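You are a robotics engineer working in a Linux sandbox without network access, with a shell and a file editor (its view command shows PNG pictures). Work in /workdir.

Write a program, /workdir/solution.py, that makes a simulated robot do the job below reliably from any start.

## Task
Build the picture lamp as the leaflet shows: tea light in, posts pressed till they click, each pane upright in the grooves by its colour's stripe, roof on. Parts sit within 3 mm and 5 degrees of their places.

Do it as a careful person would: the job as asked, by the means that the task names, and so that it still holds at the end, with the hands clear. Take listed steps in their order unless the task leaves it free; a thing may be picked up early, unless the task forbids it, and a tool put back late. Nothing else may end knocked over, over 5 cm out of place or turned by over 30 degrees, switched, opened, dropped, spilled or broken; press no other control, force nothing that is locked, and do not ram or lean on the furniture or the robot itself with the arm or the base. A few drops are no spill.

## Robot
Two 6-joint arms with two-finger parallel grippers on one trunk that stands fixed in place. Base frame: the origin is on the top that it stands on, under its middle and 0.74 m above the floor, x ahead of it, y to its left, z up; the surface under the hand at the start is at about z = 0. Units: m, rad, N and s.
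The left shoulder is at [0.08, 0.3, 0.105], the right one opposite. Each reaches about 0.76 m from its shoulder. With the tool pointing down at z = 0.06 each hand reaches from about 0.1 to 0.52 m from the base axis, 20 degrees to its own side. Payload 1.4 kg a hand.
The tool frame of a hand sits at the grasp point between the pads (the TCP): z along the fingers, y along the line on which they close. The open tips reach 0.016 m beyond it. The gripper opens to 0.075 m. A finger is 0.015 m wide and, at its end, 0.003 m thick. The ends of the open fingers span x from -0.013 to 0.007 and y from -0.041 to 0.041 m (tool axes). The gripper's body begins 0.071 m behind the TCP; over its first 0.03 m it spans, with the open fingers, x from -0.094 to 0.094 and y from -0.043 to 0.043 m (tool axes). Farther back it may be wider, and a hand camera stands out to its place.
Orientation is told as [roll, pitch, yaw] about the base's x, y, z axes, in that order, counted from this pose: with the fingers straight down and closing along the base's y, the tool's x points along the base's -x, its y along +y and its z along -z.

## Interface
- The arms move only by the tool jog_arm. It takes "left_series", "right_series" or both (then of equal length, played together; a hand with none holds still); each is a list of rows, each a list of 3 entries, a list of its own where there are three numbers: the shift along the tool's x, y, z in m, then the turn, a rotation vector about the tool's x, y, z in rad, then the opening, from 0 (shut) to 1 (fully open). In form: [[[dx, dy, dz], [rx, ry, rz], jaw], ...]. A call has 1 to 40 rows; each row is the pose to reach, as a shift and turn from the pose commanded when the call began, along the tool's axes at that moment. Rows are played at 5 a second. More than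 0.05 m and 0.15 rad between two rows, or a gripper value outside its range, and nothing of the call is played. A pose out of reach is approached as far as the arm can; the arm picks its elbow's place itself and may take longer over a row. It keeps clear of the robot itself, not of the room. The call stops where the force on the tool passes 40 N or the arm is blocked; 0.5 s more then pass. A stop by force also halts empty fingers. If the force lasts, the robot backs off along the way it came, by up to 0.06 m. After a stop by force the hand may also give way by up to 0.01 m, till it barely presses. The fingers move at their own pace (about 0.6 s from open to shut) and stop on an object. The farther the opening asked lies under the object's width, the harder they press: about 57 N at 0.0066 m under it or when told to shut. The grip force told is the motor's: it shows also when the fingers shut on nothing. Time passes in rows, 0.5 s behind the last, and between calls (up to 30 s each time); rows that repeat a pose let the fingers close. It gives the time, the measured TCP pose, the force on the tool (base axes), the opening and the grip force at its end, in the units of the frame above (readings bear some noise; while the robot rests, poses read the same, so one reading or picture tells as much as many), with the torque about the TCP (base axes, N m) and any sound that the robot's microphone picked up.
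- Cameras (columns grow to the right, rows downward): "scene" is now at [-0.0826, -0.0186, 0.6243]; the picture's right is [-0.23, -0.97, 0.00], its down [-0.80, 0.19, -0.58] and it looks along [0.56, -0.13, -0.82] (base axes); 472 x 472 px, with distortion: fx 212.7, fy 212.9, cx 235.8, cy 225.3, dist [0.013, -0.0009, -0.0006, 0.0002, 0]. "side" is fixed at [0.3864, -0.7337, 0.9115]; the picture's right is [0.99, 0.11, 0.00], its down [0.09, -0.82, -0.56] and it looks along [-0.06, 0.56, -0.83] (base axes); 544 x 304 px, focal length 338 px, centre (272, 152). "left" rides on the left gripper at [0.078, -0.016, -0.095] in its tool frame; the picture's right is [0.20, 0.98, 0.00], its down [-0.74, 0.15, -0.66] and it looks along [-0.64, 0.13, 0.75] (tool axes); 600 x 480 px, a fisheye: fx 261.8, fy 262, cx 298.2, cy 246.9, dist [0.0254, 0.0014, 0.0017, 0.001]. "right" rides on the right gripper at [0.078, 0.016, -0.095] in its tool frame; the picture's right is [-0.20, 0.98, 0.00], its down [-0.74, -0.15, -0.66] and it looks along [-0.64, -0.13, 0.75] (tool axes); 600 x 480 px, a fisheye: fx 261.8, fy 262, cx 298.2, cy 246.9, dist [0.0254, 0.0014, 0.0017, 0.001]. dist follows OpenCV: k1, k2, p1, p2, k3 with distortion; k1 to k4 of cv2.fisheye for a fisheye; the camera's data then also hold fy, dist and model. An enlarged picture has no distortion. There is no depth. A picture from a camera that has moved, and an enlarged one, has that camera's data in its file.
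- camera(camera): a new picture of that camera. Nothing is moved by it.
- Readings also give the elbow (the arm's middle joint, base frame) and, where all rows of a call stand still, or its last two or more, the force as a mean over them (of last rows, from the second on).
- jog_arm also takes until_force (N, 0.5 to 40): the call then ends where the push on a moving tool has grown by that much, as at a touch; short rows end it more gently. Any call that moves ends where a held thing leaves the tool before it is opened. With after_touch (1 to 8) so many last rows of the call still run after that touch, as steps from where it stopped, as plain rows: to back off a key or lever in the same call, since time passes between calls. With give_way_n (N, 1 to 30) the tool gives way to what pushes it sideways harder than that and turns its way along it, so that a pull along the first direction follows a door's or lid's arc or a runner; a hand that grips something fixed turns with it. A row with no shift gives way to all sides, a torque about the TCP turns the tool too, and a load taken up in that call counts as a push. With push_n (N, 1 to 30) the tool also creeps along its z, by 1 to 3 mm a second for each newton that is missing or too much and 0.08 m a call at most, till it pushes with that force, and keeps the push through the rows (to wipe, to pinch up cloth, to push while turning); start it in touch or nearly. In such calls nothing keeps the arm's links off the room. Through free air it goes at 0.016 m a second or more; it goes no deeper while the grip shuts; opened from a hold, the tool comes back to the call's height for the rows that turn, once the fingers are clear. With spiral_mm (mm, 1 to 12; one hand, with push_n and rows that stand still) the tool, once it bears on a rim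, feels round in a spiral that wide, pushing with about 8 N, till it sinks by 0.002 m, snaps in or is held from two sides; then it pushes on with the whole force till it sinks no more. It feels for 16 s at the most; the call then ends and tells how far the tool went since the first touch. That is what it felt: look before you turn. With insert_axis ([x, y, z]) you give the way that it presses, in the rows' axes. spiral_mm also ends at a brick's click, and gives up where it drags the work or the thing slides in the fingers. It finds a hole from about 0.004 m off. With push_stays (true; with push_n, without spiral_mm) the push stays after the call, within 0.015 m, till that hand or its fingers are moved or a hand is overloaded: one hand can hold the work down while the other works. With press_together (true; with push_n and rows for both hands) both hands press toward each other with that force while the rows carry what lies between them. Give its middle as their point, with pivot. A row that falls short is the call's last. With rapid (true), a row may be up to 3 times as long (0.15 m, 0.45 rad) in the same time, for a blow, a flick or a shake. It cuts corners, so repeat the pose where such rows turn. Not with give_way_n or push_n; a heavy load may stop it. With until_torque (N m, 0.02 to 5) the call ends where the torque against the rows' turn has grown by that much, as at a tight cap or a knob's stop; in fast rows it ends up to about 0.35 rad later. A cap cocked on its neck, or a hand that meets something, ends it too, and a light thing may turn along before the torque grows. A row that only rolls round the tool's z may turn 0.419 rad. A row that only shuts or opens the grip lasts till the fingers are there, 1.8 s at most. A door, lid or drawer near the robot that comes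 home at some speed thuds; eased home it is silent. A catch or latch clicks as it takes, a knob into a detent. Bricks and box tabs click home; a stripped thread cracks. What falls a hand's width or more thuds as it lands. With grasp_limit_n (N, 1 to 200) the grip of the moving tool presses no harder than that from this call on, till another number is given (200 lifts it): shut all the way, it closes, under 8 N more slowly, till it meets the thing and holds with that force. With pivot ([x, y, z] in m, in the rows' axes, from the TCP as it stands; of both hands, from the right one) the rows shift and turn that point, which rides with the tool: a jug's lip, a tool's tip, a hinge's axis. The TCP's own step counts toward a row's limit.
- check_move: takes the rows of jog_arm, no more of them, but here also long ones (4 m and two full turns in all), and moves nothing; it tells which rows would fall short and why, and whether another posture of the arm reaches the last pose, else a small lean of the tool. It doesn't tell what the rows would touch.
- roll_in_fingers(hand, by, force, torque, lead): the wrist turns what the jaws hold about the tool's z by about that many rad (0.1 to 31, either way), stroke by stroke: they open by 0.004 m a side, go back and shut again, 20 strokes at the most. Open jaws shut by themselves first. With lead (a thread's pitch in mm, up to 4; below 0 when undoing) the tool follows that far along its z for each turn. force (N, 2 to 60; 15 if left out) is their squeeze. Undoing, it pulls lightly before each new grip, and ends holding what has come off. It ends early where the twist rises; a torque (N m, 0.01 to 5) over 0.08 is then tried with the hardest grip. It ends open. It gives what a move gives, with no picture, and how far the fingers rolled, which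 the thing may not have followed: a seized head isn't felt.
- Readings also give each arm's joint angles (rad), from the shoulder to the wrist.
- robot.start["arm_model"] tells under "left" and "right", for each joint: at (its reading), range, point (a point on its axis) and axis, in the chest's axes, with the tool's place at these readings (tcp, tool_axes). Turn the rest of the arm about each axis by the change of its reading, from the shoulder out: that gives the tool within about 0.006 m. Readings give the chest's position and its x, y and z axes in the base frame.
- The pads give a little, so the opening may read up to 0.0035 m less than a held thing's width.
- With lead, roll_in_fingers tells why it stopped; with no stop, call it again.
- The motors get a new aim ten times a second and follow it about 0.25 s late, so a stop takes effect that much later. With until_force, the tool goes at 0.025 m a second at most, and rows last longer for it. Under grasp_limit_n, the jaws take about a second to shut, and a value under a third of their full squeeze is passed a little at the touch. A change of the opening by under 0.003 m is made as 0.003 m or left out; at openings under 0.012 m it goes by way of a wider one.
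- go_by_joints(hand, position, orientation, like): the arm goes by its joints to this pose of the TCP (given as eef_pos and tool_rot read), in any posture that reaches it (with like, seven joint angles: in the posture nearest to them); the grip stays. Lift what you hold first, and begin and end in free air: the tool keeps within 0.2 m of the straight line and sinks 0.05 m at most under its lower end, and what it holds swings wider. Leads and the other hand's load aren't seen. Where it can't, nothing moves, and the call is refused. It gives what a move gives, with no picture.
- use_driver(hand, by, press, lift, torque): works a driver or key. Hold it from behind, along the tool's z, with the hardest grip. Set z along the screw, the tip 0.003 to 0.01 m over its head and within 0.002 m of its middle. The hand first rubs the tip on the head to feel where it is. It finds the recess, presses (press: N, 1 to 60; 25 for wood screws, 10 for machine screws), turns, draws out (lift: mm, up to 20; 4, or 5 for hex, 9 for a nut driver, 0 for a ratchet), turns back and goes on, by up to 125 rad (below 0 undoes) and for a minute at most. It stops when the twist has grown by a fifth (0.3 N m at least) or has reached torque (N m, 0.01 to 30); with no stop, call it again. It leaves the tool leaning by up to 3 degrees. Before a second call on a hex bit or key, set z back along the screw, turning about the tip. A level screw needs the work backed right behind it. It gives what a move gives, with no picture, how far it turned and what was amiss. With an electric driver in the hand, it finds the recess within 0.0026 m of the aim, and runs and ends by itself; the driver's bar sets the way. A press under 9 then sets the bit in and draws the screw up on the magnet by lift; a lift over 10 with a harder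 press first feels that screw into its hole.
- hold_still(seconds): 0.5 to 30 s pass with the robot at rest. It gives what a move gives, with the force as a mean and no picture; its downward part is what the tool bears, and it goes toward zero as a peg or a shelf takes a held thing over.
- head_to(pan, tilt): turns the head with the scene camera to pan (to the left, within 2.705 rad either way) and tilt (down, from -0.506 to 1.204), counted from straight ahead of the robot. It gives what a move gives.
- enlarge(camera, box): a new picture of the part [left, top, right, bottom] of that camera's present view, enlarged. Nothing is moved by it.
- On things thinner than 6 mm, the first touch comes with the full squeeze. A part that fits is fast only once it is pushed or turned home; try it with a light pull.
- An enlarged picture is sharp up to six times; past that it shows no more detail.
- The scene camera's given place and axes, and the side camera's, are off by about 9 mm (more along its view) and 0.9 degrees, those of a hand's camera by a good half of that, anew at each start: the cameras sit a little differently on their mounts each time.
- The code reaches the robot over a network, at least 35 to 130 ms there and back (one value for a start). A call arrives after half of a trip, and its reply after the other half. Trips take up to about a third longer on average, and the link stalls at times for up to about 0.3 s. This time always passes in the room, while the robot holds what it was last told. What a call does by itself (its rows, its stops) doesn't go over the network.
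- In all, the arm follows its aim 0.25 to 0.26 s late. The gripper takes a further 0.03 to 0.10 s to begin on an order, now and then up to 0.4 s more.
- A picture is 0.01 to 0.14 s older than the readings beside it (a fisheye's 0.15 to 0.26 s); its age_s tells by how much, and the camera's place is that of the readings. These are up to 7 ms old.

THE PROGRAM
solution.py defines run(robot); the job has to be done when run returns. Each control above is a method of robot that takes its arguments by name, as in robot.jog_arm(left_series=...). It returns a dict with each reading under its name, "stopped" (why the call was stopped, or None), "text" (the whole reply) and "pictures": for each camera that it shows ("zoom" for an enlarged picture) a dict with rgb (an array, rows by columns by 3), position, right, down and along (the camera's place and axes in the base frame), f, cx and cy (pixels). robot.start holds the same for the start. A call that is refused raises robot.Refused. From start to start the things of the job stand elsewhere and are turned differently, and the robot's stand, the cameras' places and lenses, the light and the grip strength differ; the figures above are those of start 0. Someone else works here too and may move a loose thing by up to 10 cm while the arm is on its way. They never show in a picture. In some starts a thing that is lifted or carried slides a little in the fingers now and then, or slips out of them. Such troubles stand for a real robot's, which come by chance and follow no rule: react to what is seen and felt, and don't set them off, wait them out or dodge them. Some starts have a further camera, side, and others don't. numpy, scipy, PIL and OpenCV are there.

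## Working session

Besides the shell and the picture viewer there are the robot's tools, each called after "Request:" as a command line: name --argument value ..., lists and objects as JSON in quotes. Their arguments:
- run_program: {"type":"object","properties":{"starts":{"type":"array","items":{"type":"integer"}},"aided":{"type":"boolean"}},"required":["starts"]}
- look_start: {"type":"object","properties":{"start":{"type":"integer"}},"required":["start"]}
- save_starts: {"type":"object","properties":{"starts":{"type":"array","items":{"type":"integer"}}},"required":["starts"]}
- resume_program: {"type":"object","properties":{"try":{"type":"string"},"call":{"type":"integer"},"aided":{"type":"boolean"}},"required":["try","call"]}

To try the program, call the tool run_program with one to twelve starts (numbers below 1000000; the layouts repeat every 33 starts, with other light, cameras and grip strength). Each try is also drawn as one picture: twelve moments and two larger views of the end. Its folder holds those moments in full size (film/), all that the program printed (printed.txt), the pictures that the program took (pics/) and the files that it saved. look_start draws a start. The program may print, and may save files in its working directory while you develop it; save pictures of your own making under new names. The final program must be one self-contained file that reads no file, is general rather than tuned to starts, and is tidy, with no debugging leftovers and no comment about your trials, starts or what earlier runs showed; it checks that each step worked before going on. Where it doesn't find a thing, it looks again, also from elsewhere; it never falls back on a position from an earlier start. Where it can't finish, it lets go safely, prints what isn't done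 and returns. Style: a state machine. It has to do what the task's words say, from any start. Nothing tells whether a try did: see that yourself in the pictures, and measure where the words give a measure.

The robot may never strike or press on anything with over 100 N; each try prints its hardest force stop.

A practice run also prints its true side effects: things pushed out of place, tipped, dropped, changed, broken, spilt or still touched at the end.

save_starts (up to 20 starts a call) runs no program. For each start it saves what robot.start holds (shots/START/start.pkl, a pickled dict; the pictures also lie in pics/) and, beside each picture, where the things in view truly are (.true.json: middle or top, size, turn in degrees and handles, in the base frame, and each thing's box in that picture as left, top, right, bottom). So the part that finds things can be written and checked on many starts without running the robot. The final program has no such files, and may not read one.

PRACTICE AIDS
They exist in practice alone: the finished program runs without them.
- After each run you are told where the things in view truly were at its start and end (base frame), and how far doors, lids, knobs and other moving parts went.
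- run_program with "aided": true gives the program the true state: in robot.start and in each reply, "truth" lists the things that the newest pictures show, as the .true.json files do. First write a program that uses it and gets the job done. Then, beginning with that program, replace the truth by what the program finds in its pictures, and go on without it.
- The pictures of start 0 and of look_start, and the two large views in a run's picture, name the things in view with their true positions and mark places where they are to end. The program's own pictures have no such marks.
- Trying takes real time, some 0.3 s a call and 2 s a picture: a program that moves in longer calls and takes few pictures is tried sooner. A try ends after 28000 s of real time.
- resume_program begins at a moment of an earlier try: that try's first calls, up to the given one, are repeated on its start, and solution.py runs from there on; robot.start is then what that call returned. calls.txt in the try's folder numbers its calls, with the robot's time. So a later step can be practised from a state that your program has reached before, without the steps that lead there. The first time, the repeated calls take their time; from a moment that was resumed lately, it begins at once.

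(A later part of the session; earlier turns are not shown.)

```bash
cd /workdir && wc -l src/*.py dev/*.py
```

```text
   154 src/a_geometry.py
   145 src/b_shapes.py
   106 src/c_parts.py
   251 src/d_vision.py
    99 src/f_room.py
   172 src/g_arm.py
    78 src/h_world.py
   131 src/i_plans.py
    82 src/j_bench.py
   295 src/l_job.py
    15 dev/aid.py
    57 dev/ba.py
     6 dev/build.py
     9 dev/ed.py
    17 dev/exp1.py
    23 dev/exp2.py
    16 dev/exp3.py
    58 dev/fingerfit.py
    46 dev/fit_base.py
     8 dev/fits.py
    96 dev/hook.py
    54 dev/kin.py
  1531 dev/lamp.py
    35 dev/meas.py
    88 dev/mo.py
    17 dev/mont.py
    18 dev/plan_all.py
   120 dev/proto.py
    12 dev/show.py
    74 dev/study.py
    39 dev/study2.py
    13 dev/summ.py
    25 dev/t.py
    13 dev/truth.py
    21 dev/vis.py
  3924 total
```

```bash
cd /workdir && cat src/a_geometry.py src/b_shapes.py src/c_parts.py
```

```text
"""Builds the picture lamp: tea light, four posts, four panes, roof.

The head camera finds the parts. Each hand camera then measures them by fitting edge models, which
also tells how far the hand truly is from its readings. A planner picks the arm and the grasp, the
part in the fingers is lined up by sight, and the last millimetre is found by feel.
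"""
import dataclasses
import functools
import itertools

import cv2
import numpy as np
from scipy.spatial.transform import Rotation

MM = 0.001
UP = np.array([0.0, 0.0, 1.0])
SIDES = ("left", "right")


# ---------------------------------------------------------------- poses

def rot(vector):
    return Rotation.from_rotvec(vector).as_matrix()


def rotvec(R):
    return Rotation.from_matrix(R).as_rotvec()


def rx(a):
    c, s = np.cos(a), np.sin(a)
    return np.array([[1, 0, 0], [0, c, -s], [0, s, c]])


def ry(a):
    c, s = np.cos(a), np.sin(a)
    return np.array([[c, 0, s], [0, 1, 0], [-s, 0, c]])


def rz(a):
    c, s = np.cos(a), np.sin(a)
    return np.array([[c, -s, 0], [s, c, 0], [0, 0, 1]])


def pose(position=(0, 0, 0), R=None):
    T = np.eye(4)
    T[:3, 3] = position
    if R is not None:
        T[:3, :3] = R
    return T


def inv(T):
    return pose(-T[:3, :3].T @ T[:3, 3], T[:3, :3].T)


def apply(T, points):
    return np.asarray(points, float) @ T[:3, :3].T + T[:3, 3]


def shifted(T, shift):
    return pose(T[:3, 3] + shift, T[:3, :3])


def twist(x, centre):
    """The motion that turns by x[3:] about centre and then shifts by x[:3]."""
    R = rot(x[3:])
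    return pose(centre - R @ centre + x[:3], R)


def gap(A, B):
    """Shift and rotation vector, in the outer axes, that take pose A to pose B."""
    return np.append(B[:3, 3] - A[:3, 3], rotvec(B[:3, :3] @ A[:3, :3].T))


def heading(T):
    return np.arctan2(T[1, 0] - T[0, 1], T[0, 0] + T[1, 1])


def levelled(T):
    """The pose of a thing that stands on the table, nearest to T."""
    return pose([T[0, 3], T[1, 3], 0.0], rz(heading(T)))


def lean_of(T):
    return np.arccos(np.clip(T[2, 2], -1, 1))


def norm(v):
    return np.linalg.norm(v, axis=-1)


def unit(v):
    return v / (norm(v)[..., None] + 1e-12)


def corners(low, high):
    return np.array(list(itertools.product(*zip(low, high))), float)


# ---------------------------------------------------------------- kinematics
# Joints, the same for both arms: yaw, shoulder, elbow, wrist pitch, wrist lean, roll.

DOWN = np.diag([-1.0, 1.0, -1.0])
SHOULDER = {"left": np.array([0.06, 0.3, 0.105]), "right": np.array([0.06, -0.3, 0.105])}
SHOULDER_AHEAD, UPPER_ARM, FOREARM, FOREARM_BEND, WRIST = 0.02, 0.264, 0.25224, 0.2402, 0.0739
WRIST_TO_TCP = np.array([0.044, 0.0, 0.1663])
JOINT_LOW = np.array([-1.9, -1.0, 0.5, -1.536, -1.536, -2.059])
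JOINT_HIGH = np.array([1.9, 2.0, 3.0, 1.536, 1.536, 2.059])


def links(side, q):
    """Shoulder, elbow, the pose of the wrist's link and the pose of the tool."""
    Z = rz(q[0])
    shoulder = SHOULDER[side] + Z[:, 0] * SHOULDER_AHEAD
    elbow = shoulder + (Z @ ry(q[1]))[:, 2] * UPPER_ARM
    wrist = pose(elbow + (Z @ ry(q[1] + q[2] - FOREARM_BEND))[:, 2] * FOREARM, Z @ ry(q[1] + q[2] + q[3]))
    R = wrist[:3, :3] @ rx(q[4]) @ rz(q[5])
    return shoulder, elbow, wrist, pose(wrist[:3, 3] + wrist[:3, 2] * WRIST + R @ WRIST_TO_TCP, R)


def forward(side, q):
    return links(side, q)[3]


def joints(side, T):
    """The joint angles for a tool pose; beyond reach, those of the stretched arm."""
    hub = T[:3, 3] - T[:3, :3] @ WRIST_TO_TCP - SHOULDER[side]
    yaw = np.arctan2(hub[1], hub[0])
    M = rz(-yaw) @ T[:3, :3]
    pitch = (np.arctan2(M[0, 2], M[2, 2]) + np.pi / 2) % (2 * np.pi) - np.pi / 2
    x = np.hypot(hub[0], hub[1]) - SHOULDER_AHEAD - WRIST * np.sin(pitch)
    z = hub[2] - WRIST * np.cos(pitch)
    cosine = np.clip((x * x + z * z - UPPER_ARM ** 2 - FOREARM ** 2) / (2 * UPPER_ARM * FOREARM), -1, 1)
    bend = np.arccos(cosine)
    lift = np.arctan2(x, z) - np.arctan2(FOREARM * np.sin(bend), UPPER_ARM + FOREARM * cosine)
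    elbow = bend + FOREARM_BEND
    return np.array([yaw, lift, elbow, pitch - lift - elbow,
                     np.arcsin(np.clip(-M[1, 2], -1, 1)), np.arctan2(M[1, 0], M[1, 1])])


def slack(q):
    """How far the joint nearest to its end is from it."""
    return np.minimum(q - JOINT_LOW, JOINT_HIGH - q).min()


def eased(side, T, margin=0.08):
    """The pose T, leant outward about the TCP as far as the wrist's pitch calls for."""
    for _ in range(50):
        q = joints(side, T)
        if q[3] < JOINT_HIGH[3] - margin:
            break
        T = pose(T[:3, 3], rot(rz(q[0])[:, 1] * -0.02) @ T[:3, :3])
    return T
# ---------------------------------------------------------------- colours

LIGHT, DARK, RED, GREEN, BLUE, YELLOW, WOOD, BROWN, BRASS, FLAME = range(10)
PANE_COLOURS = {RED: "red", GREEN: "green", BLUE: "blue", YELLOW: "yellow"}
# Per material: the range of its brightness (the table's is 1), its tint as (R-G, G-B) / (R+G+B),
# the range of that tint's strength, and how far a tint may stray.
MATERIALS = {
    LIGHT: ((0.55, 1.6), (0.0, 0.0), (0, 1), 0.022),
    DARK: ((0.0, 0.42), (0.0, -0.005), (0, 1), 0.03),
    RED: ((0.12, 0.7), (0.40, 0.0), (0.55, 1.3), 0.04),
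    GREEN: ((0.12, 0.65), (-0.2, 0.17), (0.45, 1.4), 0.04),
    BLUE: ((0.15, 0.75), (-0.1, -0.23), (0.5, 1.4), 0.04),
    YELLOW: ((0.3, 1.0), (0.07, 0.29), (0.65, 1.25), 0.028),
    WOOD: ((0.42, 1.0), (0.06, 0.09), (0.75, 1.4), 0.018),
    BROWN: ((0.06, 0.5), (0.125, 0.07), (0.5, 1.4), 0.025),
    BRASS: ((0.08, 0.6), (0.11, 0.27), (0.65, 1.3), 0.035),
    FLAME: ((0.55, 1.2), (0.12, 0.18), (0.7, 1.35), 0.022),
}
LEVELS, BRIGHTEST = 64, 1.6


def colour_table():
    """For each colour, how likely each material is to show it."""
    steps = ((np.arange(LEVELS, dtype=np.float32) + 0.5) / LEVELS) ** 2 * BRIGHTEST
    r, g, b = (c.ravel() for c in np.meshgrid(steps, steps, steps, indexing="ij"))
    level = (r + g + b) / 3
    tint = np.stack([r - g, g - b], 1) / (3 * level + 0.06)[:, None]
    table = np.zeros((len(level), len(MATERIALS)), np.float32)
    for material, (levels, middle, strengths, spread) in MATERIALS.items():
        middle = np.array(middle)
        strength = np.clip(tint @ middle / (middle @ middle + 1e-9), *strengths)
        stray = norm(tint - strength[:, None] * middle) / (spread + 0.002 / (level + 0.03))
        shade = (level - np.clip(level, *levels)) / 0.05
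        table[:, material] = np.exp(-0.5 * (stray ** 2 + shade ** 2))
    return table / (0.05 + np.maximum(table.sum(1, keepdims=True), table.max(1, keepdims=True)))


COLOUR_TABLE = colour_table()


def colour_index(rgb):
    steps = np.minimum(np.sqrt(np.maximum(rgb, 0) / BRIGHTEST) * LEVELS, LEVELS - 1).astype(np.int32)
    return (steps[..., 0] * LEVELS + steps[..., 1]) * LEVELS + steps[..., 2]


# ---------------------------------------------------------------- shapes

def oblong(x0, x1, y0, y1, z):
    return np.array([[x0, y0, z], [x1, y0, z], [x1, y1, z], [x0, y1, z]]) * MM


def square(half, z):
    return oblong(-half, half, -half, half, z)


def circle(radius, z, count=36):
    a = np.arange(count) * 2 * np.pi / count
    return np.stack([radius * np.cos(a), radius * np.sin(a), np.full(count, z)], 1) * MM


QUARTERS = [rz(k * np.pi / 2) for k in range(4)]
SMOOTH, CREASE, OUTLINE = range(3)


class Shape:
    """A rigid part made of convex solids, with points sampled along its edges and over its faces."""

    def __init__(self, pitch):
        self.pitch = pitch * MM
        self.solids, self.edge_rows, self.face_rows, self.vertices = [], [], [], []

    def edge(self, a, b, n1, n2, outward, material, kind):
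        count = max(1, round(norm(b - a) / self.pitch))
        for t in (np.arange(count) + 0.5) / count:
            self.edge_rows.append([*(a + (b - a) * t), *unit(b - a), *n1, *n2, *unit(outward), material, kind])

    def face(self, loop, normal, material):
        """Spreads points over a convex polygon, as many as its area calls for."""
        middle, rng = loop.mean(0), np.random.default_rng(len(self.face_rows))
        for a, b in zip(loop, np.roll(loop, -1, 0)):
            area = norm(np.cross(a - middle, b - middle)) / 2
            for _ in range(int(area / (2.5 * self.pitch) ** 2 + rng.random())):
                weights = rng.dirichlet([1.3, 1, 1])
                self.face_rows.append([*(weights @ [middle, a, b]), *normal, material])

    def solid(self, lower, upper, material, sides=CREASE, rims=CREASE, top=True):
        """A convex solid between two loops that run anticlockwise about the way from lower to upper."""
        count = len(lower)
        walls = [np.array([lower[i], lower[(i + 1) % count], upper[(i + 1) % count], upper[i]])
                 for i in range(count)]
        loops = walls + [lower[::-1], upper]
        normals = [unit(np.cross(loop, np.roll(loop, -1, 0)).sum(0)) for loop in loops]
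        self.solids.append((np.array([[*n, -n @ loop.mean(0)] for n, loop in zip(normals, loops)]), material))
        self.vertices += [*lower, *upper]
        for loop, normal in list(zip(loops, normals))[:None if top else -1]:
            self.face(loop, normal, material)
        for wall, n, before in zip(walls, normals, np.roll(normals[:count], 1, 0)):
            self.edge(wall[0], wall[3], n, before, n + before, material, sides)
            self.edge(wall[0], wall[1], n, normals[-2], n + normals[-2], material, rims)
            self.edge(wall[3], wall[2], n, normals[-1], n + normals[-1], material, rims)

    def mark(self, loop, material, kind=OUTLINE, inside=True):
        """A flat loop, seen from the side on which it runs anticlockwise, with the material inside or outside."""
        normal = unit(np.cross(loop, np.roll(loop, -1, 0)).sum(0))
        for a, b in zip(loop, np.roll(loop, -1, 0)):
            self.edge(a, b, normal, normal, np.cross(b - a, normal) * (1 if inside else -1), material, kind)

    def done(self, blocks=None):
        """Drops the points that are buried in the part itself, and packs the rest into arrays.

        blocks: the boxes that fill the part's room, each as half length, half width, foot and top.
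        """
        edges, faces = np.array(self.edge_rows), np.array(self.face_rows)
        for planes, material in self.solids:
            def buried(points):
                return (points @ planes[:, :3].T + planes[:, 3]).max(1) < 0.05 * MM
            edges = edges[~(buried(edges[:, :3] + edges[:, 12:15] * 0.15 * MM) & (edges[:, 15] == material)
                            & (norm(edges[:, 6:9] - edges[:, 9:12]) > 0))]
            faces = faces[~buried(faces[:, :3] + faces[:, 3:6] * 0.15 * MM)]
        self.edges, self.faces = edges, faces
        self.planes = np.vstack([planes for planes, _ in self.solids])
        self.materials = np.array([material for _, material in self.solids])
        self.first_plane = np.cumsum([0] + [len(planes) for planes, _ in self.solids[:-1]])
        self.low, self.high = np.min(self.vertices, 0), np.max(self.vertices, 0)
        self.box = corners(self.low, self.high)
        spans = [np.array([[-x, -y, foot], [x, y, top]]) * MM for x, y, foot, top in blocks or ()]
        self.blocks = [(pose((low + high) / 2), (high - low) / 2) for low, high in spans or [(self.low, self.high)]]
        return self

    def hides(self, points, eye, material=None):
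        """Which points this part, or its solids of one material, hides from the eye; all in the part's frame."""
        reach = norm(self.high - self.low) / 2
        middle, rays = (self.low + self.high) / 2, eye - points
        along = np.clip(((middle - points) * rays).sum(1) / (rays ** 2).sum(1), 0, 1)
        near = norm(points + rays * along[:, None] - middle) < reach
        hidden = np.zeros(len(points), bool)
        if near.any():
            start = points[near] @ self.planes[:, :3].T + self.planes[:, 3]
            rate = rays[near] @ self.planes[:, :3].T + 1e-12
            cross = -start / rate
            enter = np.maximum.reduceat(np.where(rate < 0, cross, 0), self.first_plane, 1)
            leave = np.minimum.reduceat(np.where(rate > 0, cross, 1), self.first_plane, 1)
            counted = (self.materials == material) | (material is None)
            hidden[near] = ((np.maximum(enter, 0) < np.minimum(leave, 1)) & counted).any(1)
        return hidden
# ---------------------------------------------------------------- the parts (measures in mm)

DECK, RING_TOP, SOCKET = 19.0, 25.0, 48.0
POST_LENGTH, PEG, POST_HALF = 110.0, 10.0, 8.0
PANE_HALF, PANE_THICK, PANE_HEIGHT = 43.5, 3.0, 98.0
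LIGHT_RADIUS, LIGHT_HEIGHT = 19.0, 18.7
ROOF_HEIGHT, KNOB_RADIUS, KNOB_FOOT, ROOF_SEAT = 56.0, 10.0, 36.0, 8.0
POST_SLOTS, PANE_SLOTS, SLOT_FLOOR = (-67.5, -22.5, 22.5, 67.5), (-63.0, -21.0, 21.0, 63.0), 5.0
# Sections of a finger along the tool's z: z, its span in x, its inner and outer face.
FINGER = np.array([(-48, -61.4, 7.5, 3.1, 23), (-11.3, -28.3, 7.4, 0.8, 7.6), (2.1, -16.2, 7.2, 0, 5.4),
                   (16, -3.7, 7.3, 0, 2.8)])


def base_shape(colours):
    """The base, with stripes of these colours on its sides +x, +y, -x and -y."""
    shape = Shape(3)
    shape.solid(square(70, 3), square(70, DECK), DARK)
    for R, colour in zip(QUARTERS, colours):
        shape.solid(oblong(56, 67.1, -33.1, 33.1, DECK) @ R.T, oblong(56, 67.1, -33.1, 33.1, DECK + 0.6) @ R.T,
                    colour, SMOOTH, SMOOTH)
        shape.pitch = 1.2 * MM
        shape.mark((square(5.4, DECK) + [SOCKET * MM, SOCKET * MM, 0]) @ R.T, DARK, CREASE)
        shape.pitch = 3 * MM
    shape.mark(circle(24.1, RING_TOP), BRASS, CREASE)
    shape.mark(circle(19.8, RING_TOP), BRASS, CREASE, inside=False)
    return shape.done([(70, 70, 0, DECK)])


def post_shape():
    shape = Shape(1.2)
    neck = POST_LENGTH - 6
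    shape.solid(square(5, 0), square(5, PEG), BROWN, rims=SMOOTH)
    shape.pitch = 2 * MM
    shape.solid(square(4, PEG), square(4, POST_LENGTH), BROWN, SMOOTH, SMOOTH)
    for R in QUARTERS:
        foot, shoulder = (oblong(2.1, POST_HALF, 2.1, POST_HALF, z) @ R.T for z in (PEG, neck))
        shape.solid(foot, shoulder, BROWN)
        shape.solid(shoulder, oblong(3.4, 6.9, 3.4, 6.9, POST_LENGTH) @ R.T, BROWN)
    return shape.done()


def pane_shape(colour):
    shape = Shape(2.5)
    w, t = PANE_HALF, PANE_THICK / 2
    shape.solid(oblong(-w, w, -t, t, 0), oblong(-w, w, -t, t, PANE_HEIGHT), colour, SMOOTH, SMOOTH)
    shape.face_rows = [row for row in shape.face_rows if abs(row[0]) > 34 * MM or abs(row[2] - 49 * MM) > 40 * MM]
    for R in QUARTERS[::2]:
        window = np.array([[-34, -t, 9], [34, -t, 9], [34, -t, 89], [-34, -t, 89]]) * MM
        shape.mark(window @ R.T, colour, inside=False)
    return shape.done()


def light_shape():
    shape = Shape(1.5)
    shape.solid(circle(LIGHT_RADIUS, 0), circle(LIGHT_RADIUS, LIGHT_HEIGHT), LIGHT, SMOOTH)
    for (r0, z0), (r1, z1) in itertools.pairwise([(2.6, LIGHT_HEIGHT), (4.3, 23.5), (0.9, 35.8)]):
        shape.solid(circle(r0, z0, 12), circle(r1, z1, 12), FLAME, SMOOTH, SMOOTH)
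    return shape.done([(15, 15, 0, LIGHT_HEIGHT), (4, 4, 0, 36)])


def roof_shape():
    shape = Shape(3)
    shape.solid(square(61, 0), square(61, 10), BROWN)
    shape.solid(square(66, 10), square(66, 14), BROWN)
    shape.solid(square(66, 14), square(14, KNOB_FOOT), BROWN)
    shape.pitch = 1.5 * MM
    shape.solid(circle(KNOB_RADIUS, KNOB_FOOT, 24), circle(KNOB_RADIUS, ROOF_HEIGHT, 24), BRASS, SMOOTH, SMOOTH)
    return shape.done([(66, 66, 0, 16), (48, 48, 0, 22), (30, 30, 0, 29), (9, 9, 0, ROOF_HEIGHT)])


def block_shape(half_x, half_y, height):
    shape = Shape(3.5)
    shape.solid(*(oblong(-half_x, half_x, -half_y, half_y, z) for z in (0, height)), WOOD)
    return shape.done()


def leaflet_shape():
    """The board that leans toward the wall; the room behind it counts as filled."""
    shape = Shape(8)
    shape.solid(oblong(-210, 210, -96.5, -92, 0), oblong(-210, 210, 92, 96.5, 265), LIGHT, SMOOTH, SMOOTH)
    shape.done()
    shape.blocks = [(pose([0, 0, 0.1325], rx(-0.62)), np.array([0.21, 0.006, 0.164])),
                    (pose([0, 0.34, 0.5]), np.array([1.5, 0.2, 1.0]))]
    return shape


def finger_shape(sign):
    """One finger in the tool frame, with the jaws shut; sign tells on which side of y it lies."""
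    shape = Shape(2)
    loops = [oblong(x0, x1, *sorted((sign * inner, sign * outer)), z) for z, x0, x1, inner, outer in FINGER]
    for lower, upper in itertools.pairwise(loops):
        shape.solid(lower, upper, DARK, SMOOTH, SMOOTH)
    shape.edge_rows = [row for row in shape.edge_rows if abs(row[5]) > 0.3 or row[2] > 15.9 * MM]
    return shape.done()


def palm_shape():
    shape = Shape(20)
    shape.solid(oblong(-94, 8, -48, 48, -85), oblong(-94, 8, -48, 48, -58), DARK)
    return shape.done()


POST, TEA_LIGHT, ROOF, LEAFLET, PALM = post_shape(), light_shape(), roof_shape(), leaflet_shape(), palm_shape()
PANES = {colour: pane_shape(colour) for colour in PANE_COLOURS}
POST_HOLDER, PANE_HOLDER = block_shape(95, 30, 30), block_shape(55, 80, 24)
FINGERS = {sign: finger_shape(sign) for sign in (-1, 1)}
```

```bash
cd /workdir && cat src/d_vision.py
```

```text
# ---------------------------------------------------------------- pictures
# A "body" is a pair: a shape and its pose.

class Lens:
    """A camera's projection and its place as the readings give it."""

    def __init__(self, data):
        U, _, V = np.linalg.svd(np.array([data["right"], data["down"], data["along"]], float).T)
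        self.T = pose(data["position"], U @ V)
        self.focal = np.array([data["f"], data.get("fy") or data["f"]])
        self.centre = np.array([data["cx"], data["cy"]]) - 0.5
        self.size = np.array(data["rgb"].shape[1::-1])
        self.model, self.dist = data.get("model"), data.get("dist")

    def pixels(self, points):
        """Where points, given in the camera's axes, fall in the picture."""
        k, xy = self.dist, points[..., :2]
        if self.model == "fisheye":
            radius = norm(xy) + 1e-12
            a = np.arctan2(radius, points[..., 2])
            xy = xy * (a * (1 + k[0] * a ** 2 + k[1] * a ** 4 + k[2] * a ** 6 + k[3] * a ** 8) / radius)[..., None]
        else:
            xy = xy / np.maximum(points[..., 2:], 1e-3)
            if k is not None:
                r2 = np.minimum((xy ** 2).sum(-1, keepdims=True), 4)
                xy = xy * (1 + k[0] * r2 + k[1] * r2 ** 2)
        return xy * self.focal + self.centre

    def contains(self, uv, border=2):
        inside = ((uv >= border) & (uv <= self.size - 1 - border)).all(-1)
        return inside & (norm(uv - self.centre) < 0.48 * self.size[0]) if self.model == "fisheye" else inside


def table_colour(rgb):
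    """The colour of the grey table, which fills most of a wide picture."""
    pixels = cv2.blur(rgb, (5, 5))[::4, ::4].reshape(-1, 3).astype(np.float32) + 1
    level = pixels.mean(1)
    pixels = pixels[(np.ptp(pixels, axis=1) < 0.25 * level) & (level > 0.55 * np.percentile(level, 90))]
    return np.median(pixels / pixels.mean(1, keepdims=True), 0) * np.percentile(pixels.mean(1), 60)


class Picture(Lens):
    """A picture with its colours measured against the table's."""

    def __init__(self, data, white):
        super().__init__(data)
        self.rgb = cv2.GaussianBlur(data["rgb"].astype(np.float32), (0, 0), 0.7) / white.astype(np.float32)
        self.index = colour_index(cv2.GaussianBlur(self.rgb, (0, 0), 0.7))

    def likeness(self, points, materials):
        """How well the pixels at points (camera axes) match the materials, and which are in the picture."""
        uv = self.pixels(points)
        inside = self.contains(uv, 0)
        u, v = np.moveaxis(np.where(inside[..., None], uv + 0.5, 0).astype(np.int32), -1, 0)
        return COLOUR_TABLE[self.index[v, u], materials], inside


def hidden(points, eye, bodies, material=None):
    points = points + unit(eye - points) * 0.6 * MM
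    result = np.zeros(len(points), bool)
    for shape, T in bodies:
        back = inv(T)
        result[~result] = shape.hides(apply(back, points[~result]), apply(back, eye), material)
    return result


class Edges:
    """The edge points of some bodies that can be seen from an eye."""

    def __init__(self, bodies, eye, screens=()):
        rows = []
        for number, (shape, T) in enumerate(bodies):
            e = shape.edges
            view = apply(inv(T), eye) - e[:, :3]
            first, second = (e[:, 6:9] * view).sum(1) > 0, (e[:, 9:12] * view).sum(1) > 0
            outline = (first != second) | (first & (e[:, 16] == OUTLINE))
            keep = outline | (first & second & (e[:, 16] == CREASE))
            e, R = e[keep], T[:3, :3]
            rows.append(np.column_stack([apply(T, e[:, :3]), e[:, 3:6] @ R.T, e[:, 12:15] @ R.T, e[:, 15],
                                         outline[keep], np.full(len(e), number)]))
        rows = np.vstack(rows)
        across = unit(np.cross(rows[:, 3:6], eye - rows[:, :3]))
        across *= np.sign((across * rows[:, 6:9]).sum(1))[:, None]
        keep = ~hidden(rows[:, :3] + across * 0.1 * MM, eye, bodies)
        for side in (-1, 1):
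            keep[keep] = ~hidden((rows[:, :3] + side * across * 0.8 * MM)[keep], eye, screens)
        rows, self.across = rows[keep], across[keep]
        self.points, self.along = rows[:, :3], rows[:, 3:6]
        self.material, self.outline, self.body = rows[:, 9].astype(int), rows[:, 10] > 0, rows[:, 11].astype(int)


def face_points(bodies, eye, screens=()):
    """The points on the bodies' faces that can be seen from an eye, and their materials."""
    points, materials = [], []
    for shape, T in bodies:
        f = shape.faces
        f = f[(unit(apply(inv(T), eye) - f[:, :3]) * f[:, 3:6]).sum(1) > 0.15]
        points.append(apply(T, f[:, :3]))
        materials.append(f[:, 6].astype(int))
    points, materials = np.vstack(points), np.concatenate(materials)
    keep = ~hidden(points, eye, [*bodies, *screens])
    return points[keep], materials[keep]


class Sighting:
    """Where some edge points are found in a picture, sought within reach metres across their edges."""

    def __init__(self, picture, to_camera, edges, reach):
        uv, along, across = (picture.pixels(apply(to_camera, edges.points + step * 0.1 * MM))
                             for step in (0, edges.along, edges.across))
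        self.picture, self.inside = picture, picture.contains(uv, 4)
        self.scale = np.median(norm(across - uv)[self.inside]) / (0.1 * MM) if self.inside.any() else 1.0
        self.reach = np.clip(np.ceil(reach * self.scale), 2, 32)
        along = unit(along - uv)
        self.normal = np.stack([along[:, 1], -along[:, 0]], 1)
        self.normal *= np.sign((self.normal * (across - uv)).sum(1))[:, None]
        steps = np.arange(-self.reach - 2.5, self.reach + 2.6, 0.5)
        line = (uv[:, None] + self.normal[:, None] * steps[:, None]).astype(np.float32)
        profile = sum(cv2.remap(picture.rgb, line + np.float32(along[:, None] * aside), None, cv2.INTER_LINEAR,
                                borderMode=cv2.BORDER_REPLICATE) for aside in (-1.5, 0, 1.5)) / 3
        like = COLOUR_TABLE[colour_index(profile), edges.material[:, None]]
        contrast = norm(profile[:, 7:-3] - profile[:, 3:-7])
        strength = contrast / (0.25 + profile[:, 5:-5].mean(2))
        inner, outer, steps = like[:, :-10], like[:, 10:], steps[5:-5]
        fitting = np.where(edges.outline[:, None], (inner + 0.03) * (1.25 - outer), np.maximum(inner, outer) + 0.03)
        peak = np.zeros_like(contrast, bool)
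        peak[:, 1:-1] = (contrast[:, 1:-1] >= contrast[:, :-2]) & (contrast[:, 1:-1] > contrast[:, 2:])
        score = peak * (strength > 0.04) * np.minimum(strength, 0.5) * fitting * np.exp(-0.7 * (steps / self.reach) ** 2)
        row, best = np.arange(len(uv)), np.clip(score.argmax(1), 1, len(steps) - 2)
        a, b, c = (contrast[row, best + k] for k in (-1, 0, 1))
        offset = steps[best] + np.clip(0.25 * (a - c) / np.minimum(a - 2 * b + c, -1e-9), -0.25, 0.25)
        self.uv, self.found = uv + self.normal * offset[:, None], self.inside & (score[row, best] > 0.005)
        self.blur = max(0.45, 0.1 * MM * self.scale)

    def misses(self, points):
        """How many pixels the points, given in the camera's axes, lie off the edges that were found."""
        return ((self.picture.pixels(points) - self.uv) * self.normal).sum(1) * self.inside


COARSE, FINE = (10, 6, 4, 2.5, 1.5, 1), (4, 2.5, 1.5, 1, 0.6, 0.4)


class Fit:
    """Fits bodies that move as one to pictures taken from one place.

    spread: how far the bodies may be expected to be off, as shifts along and turns about the given axes;
    reaches: how many mm from the model each round seeks the edges.
    Results: motion (takes the bodies to where they are seen), centre and information (of a twist about
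    that centre), support (the share of the outline that was found; also per body, as shares and counts).
    """

    def __init__(self, pictures, camera, bodies, spread, screens=(), reaches=FINE, axes=np.eye(3), centre=None):
        self.motion, self.information = np.eye(4), np.zeros((6, 6))
        self.support, self.count = 0.0, 0
        self.shares, self.counts = np.zeros(len(bodies)), np.zeros(len(bodies))
        if centre is None:
            centre = np.mean([apply(T, shape.box).mean(0) for shape, T in bodies], 0)
        prior = np.kron(np.eye(2), axes).T / np.asarray(spread, float)[:, None]
        x, back = np.zeros(6), inv(camera)
        self.centre = centre
        for reach in reaches:
            start = twist(x, centre)
            edges = Edges([(shape, start @ T) for shape, T in bodies], camera[:3, 3], screens)
            if len(edges.points) < 8:
                return
            sightings = [Sighting(picture, back, edges, reach * MM) for picture in pictures]
            points = apply(inv(start), edges.points)

            def misses(x):
                seen = apply(back @ twist(x, centre), points)
                return np.concatenate([sighting.misses(seen) for sighting in sightings])

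            found = np.concatenate([sighting.found for sighting in sightings])
            span, blur = np.repeat([(sighting.reach, sighting.blur) for sighting in sightings], len(points), 0).T
            J = np.stack([misses(x + step) - misses(x) for step in np.eye(6) * 1e-5], 1) / 1e-5
            for share in np.geomspace(1 / 2, 1 / 6, 5):
                miss, scale = misses(x), np.maximum(span * share, blur)
                weight = found / (1 + (miss / scale) ** 2) ** 2 / (2 * scale) ** 2
                self.information = J.T @ (J * weight[:, None])
                x = x - np.linalg.solve(self.information + prior.T @ prior,
                                        J.T @ (weight * miss) + prior.T @ prior @ x)
        self.motion, self.centre = twist(x, centre), centre + x[:3]
        body = np.tile(edges.body, len(pictures))
        judged = np.concatenate([sighting.inside & edges.outline for sighting in sightings])
        hits = judged & found & (np.abs(misses(x)) < 2.5 * blur)
        self.counts = np.bincount(body[judged], minlength=len(bodies))
        self.shares = np.bincount(body[hits], minlength=len(bodies)) / np.maximum(self.counts, 1)
        self.count, self.support = int(judged.sum()), hits.sum() / max(judged.sum(), 1)


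class Pattern:
    """What colours to expect where on and around some bodies, each material weighing about the same."""

    def __init__(self, bodies, eye, screens=(), margin=3 * MM, most=260):
        points, materials = face_points(bodies, eye, screens)
        edges = Edges(bodies, eye, screens)
        groups = []
        for material in np.unique(np.append(materials, edges.material[edges.outline])):
            on, rim = points[materials == material], edges.outline & (edges.material == material)
            within, around = (edges.points[rim] + edges.across[rim] * step for step in (-1.2 * MM, margin))
            within, around = (at[hidden(eye + (at - eye) * 3, eye, bodies, material) == covered]
                              for at, covered in ((within, True), (around, False)))
            groups.append((np.vstack([on, within[~hidden(within + unit(eye - within) * 5 * MM, eye, bodies)]]),
                           material, 1))
            if material != LIGHT:
                groups.append((around, material, -1))
        groups = [group for group in groups if len(group[0])]
        shares = np.array([len(group[0]) for group in groups]) ** 0.5
        rows = [np.zeros((0, 5))]
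        for (points, material, sign), share in zip(groups, shares / max(shares.sum(), 1)):
            points = points[np.unique(np.linspace(0, len(points) - 1, int(most * share) + 1).astype(int))]
            rows.append(np.column_stack([points, np.full((len(points), 2), [material, sign * share / len(points)])]))
        rows = np.vstack(rows)
        self.points, self.material, self.weight = rows[:, :3], rows[:, 3].astype(int), rows[:, 4]

    def scores(self, picture, camera, motions):
        """From 0 to 1, how well the picture shows the pattern after each of the motions."""
        motions = (inv(camera) @ motions).astype(np.float32)
        points = self.points.astype(np.float32) @ motions[:, :3, :3].transpose(0, 2, 1) + motions[:, None, :3, 3]
        like, inside = picture.likeness(points, self.material)
        return np.where(inside, np.where(self.weight > 0, like, 1 - like), 0.4) @ np.abs(self.weight)


def grid(radius, step, axes=np.eye(3), levels=(0,)):
    """Shifts that fill a disc, or a stack of discs, as motions."""
    ticks = np.arange(-round(radius / step), round(radius / step) + 1) * step
    shifts = np.array(list(itertools.product(ticks, ticks, levels)))
    shifts = shifts[norm(shifts[:, :2]) <= radius + step / 2]
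    motions = np.tile(np.eye(4), (len(shifts), 1, 1))
    motions[:, :3, 3] = shifts @ axes.T
    return motions


def sweep(picture, camera, bodies, centre, radius, step, turns=(0,), screens=()):
    """Slides and turns bodies over the table; gives the motion that fits the picture best, and its score."""
    slides, best = grid(radius, step), (np.eye(4), -1)
    for turn in turns:
        swivel = twist(np.array([0, 0, 0, 0, 0, turn]), centre)
        pattern = Pattern([(shape, swivel @ T) for shape, T in bodies], camera[:3, 3], screens, max(step, 2.5 * MM))
        scores = pattern.scores(picture, camera, slides) - 0.01 * (norm(slides[:, :3, 3]) / radius) ** 2
        if scores.max() > best[1]:
            best = slides[scores.argmax()] @ swivel, scores.max()
    return best


def enlarged(robot, camera, lens, points):
    """An enlarged picture that holds the points, given in the camera's axes, as far as they are in view."""
    uv = np.clip(lens.pixels(points), 0, lens.size - 1)
    side = np.clip(np.ptp(uv, axis=0).max(), 60, lens.size.min() - 2)
    low = np.clip((uv.min(0) + uv.max(0) - side) / 2, 0, lens.size - 1 - side)
    return robot.enlarge(camera=camera, box=[int(v) for v in (*low, *(low + side))])["pictures"]["zoom"]
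```

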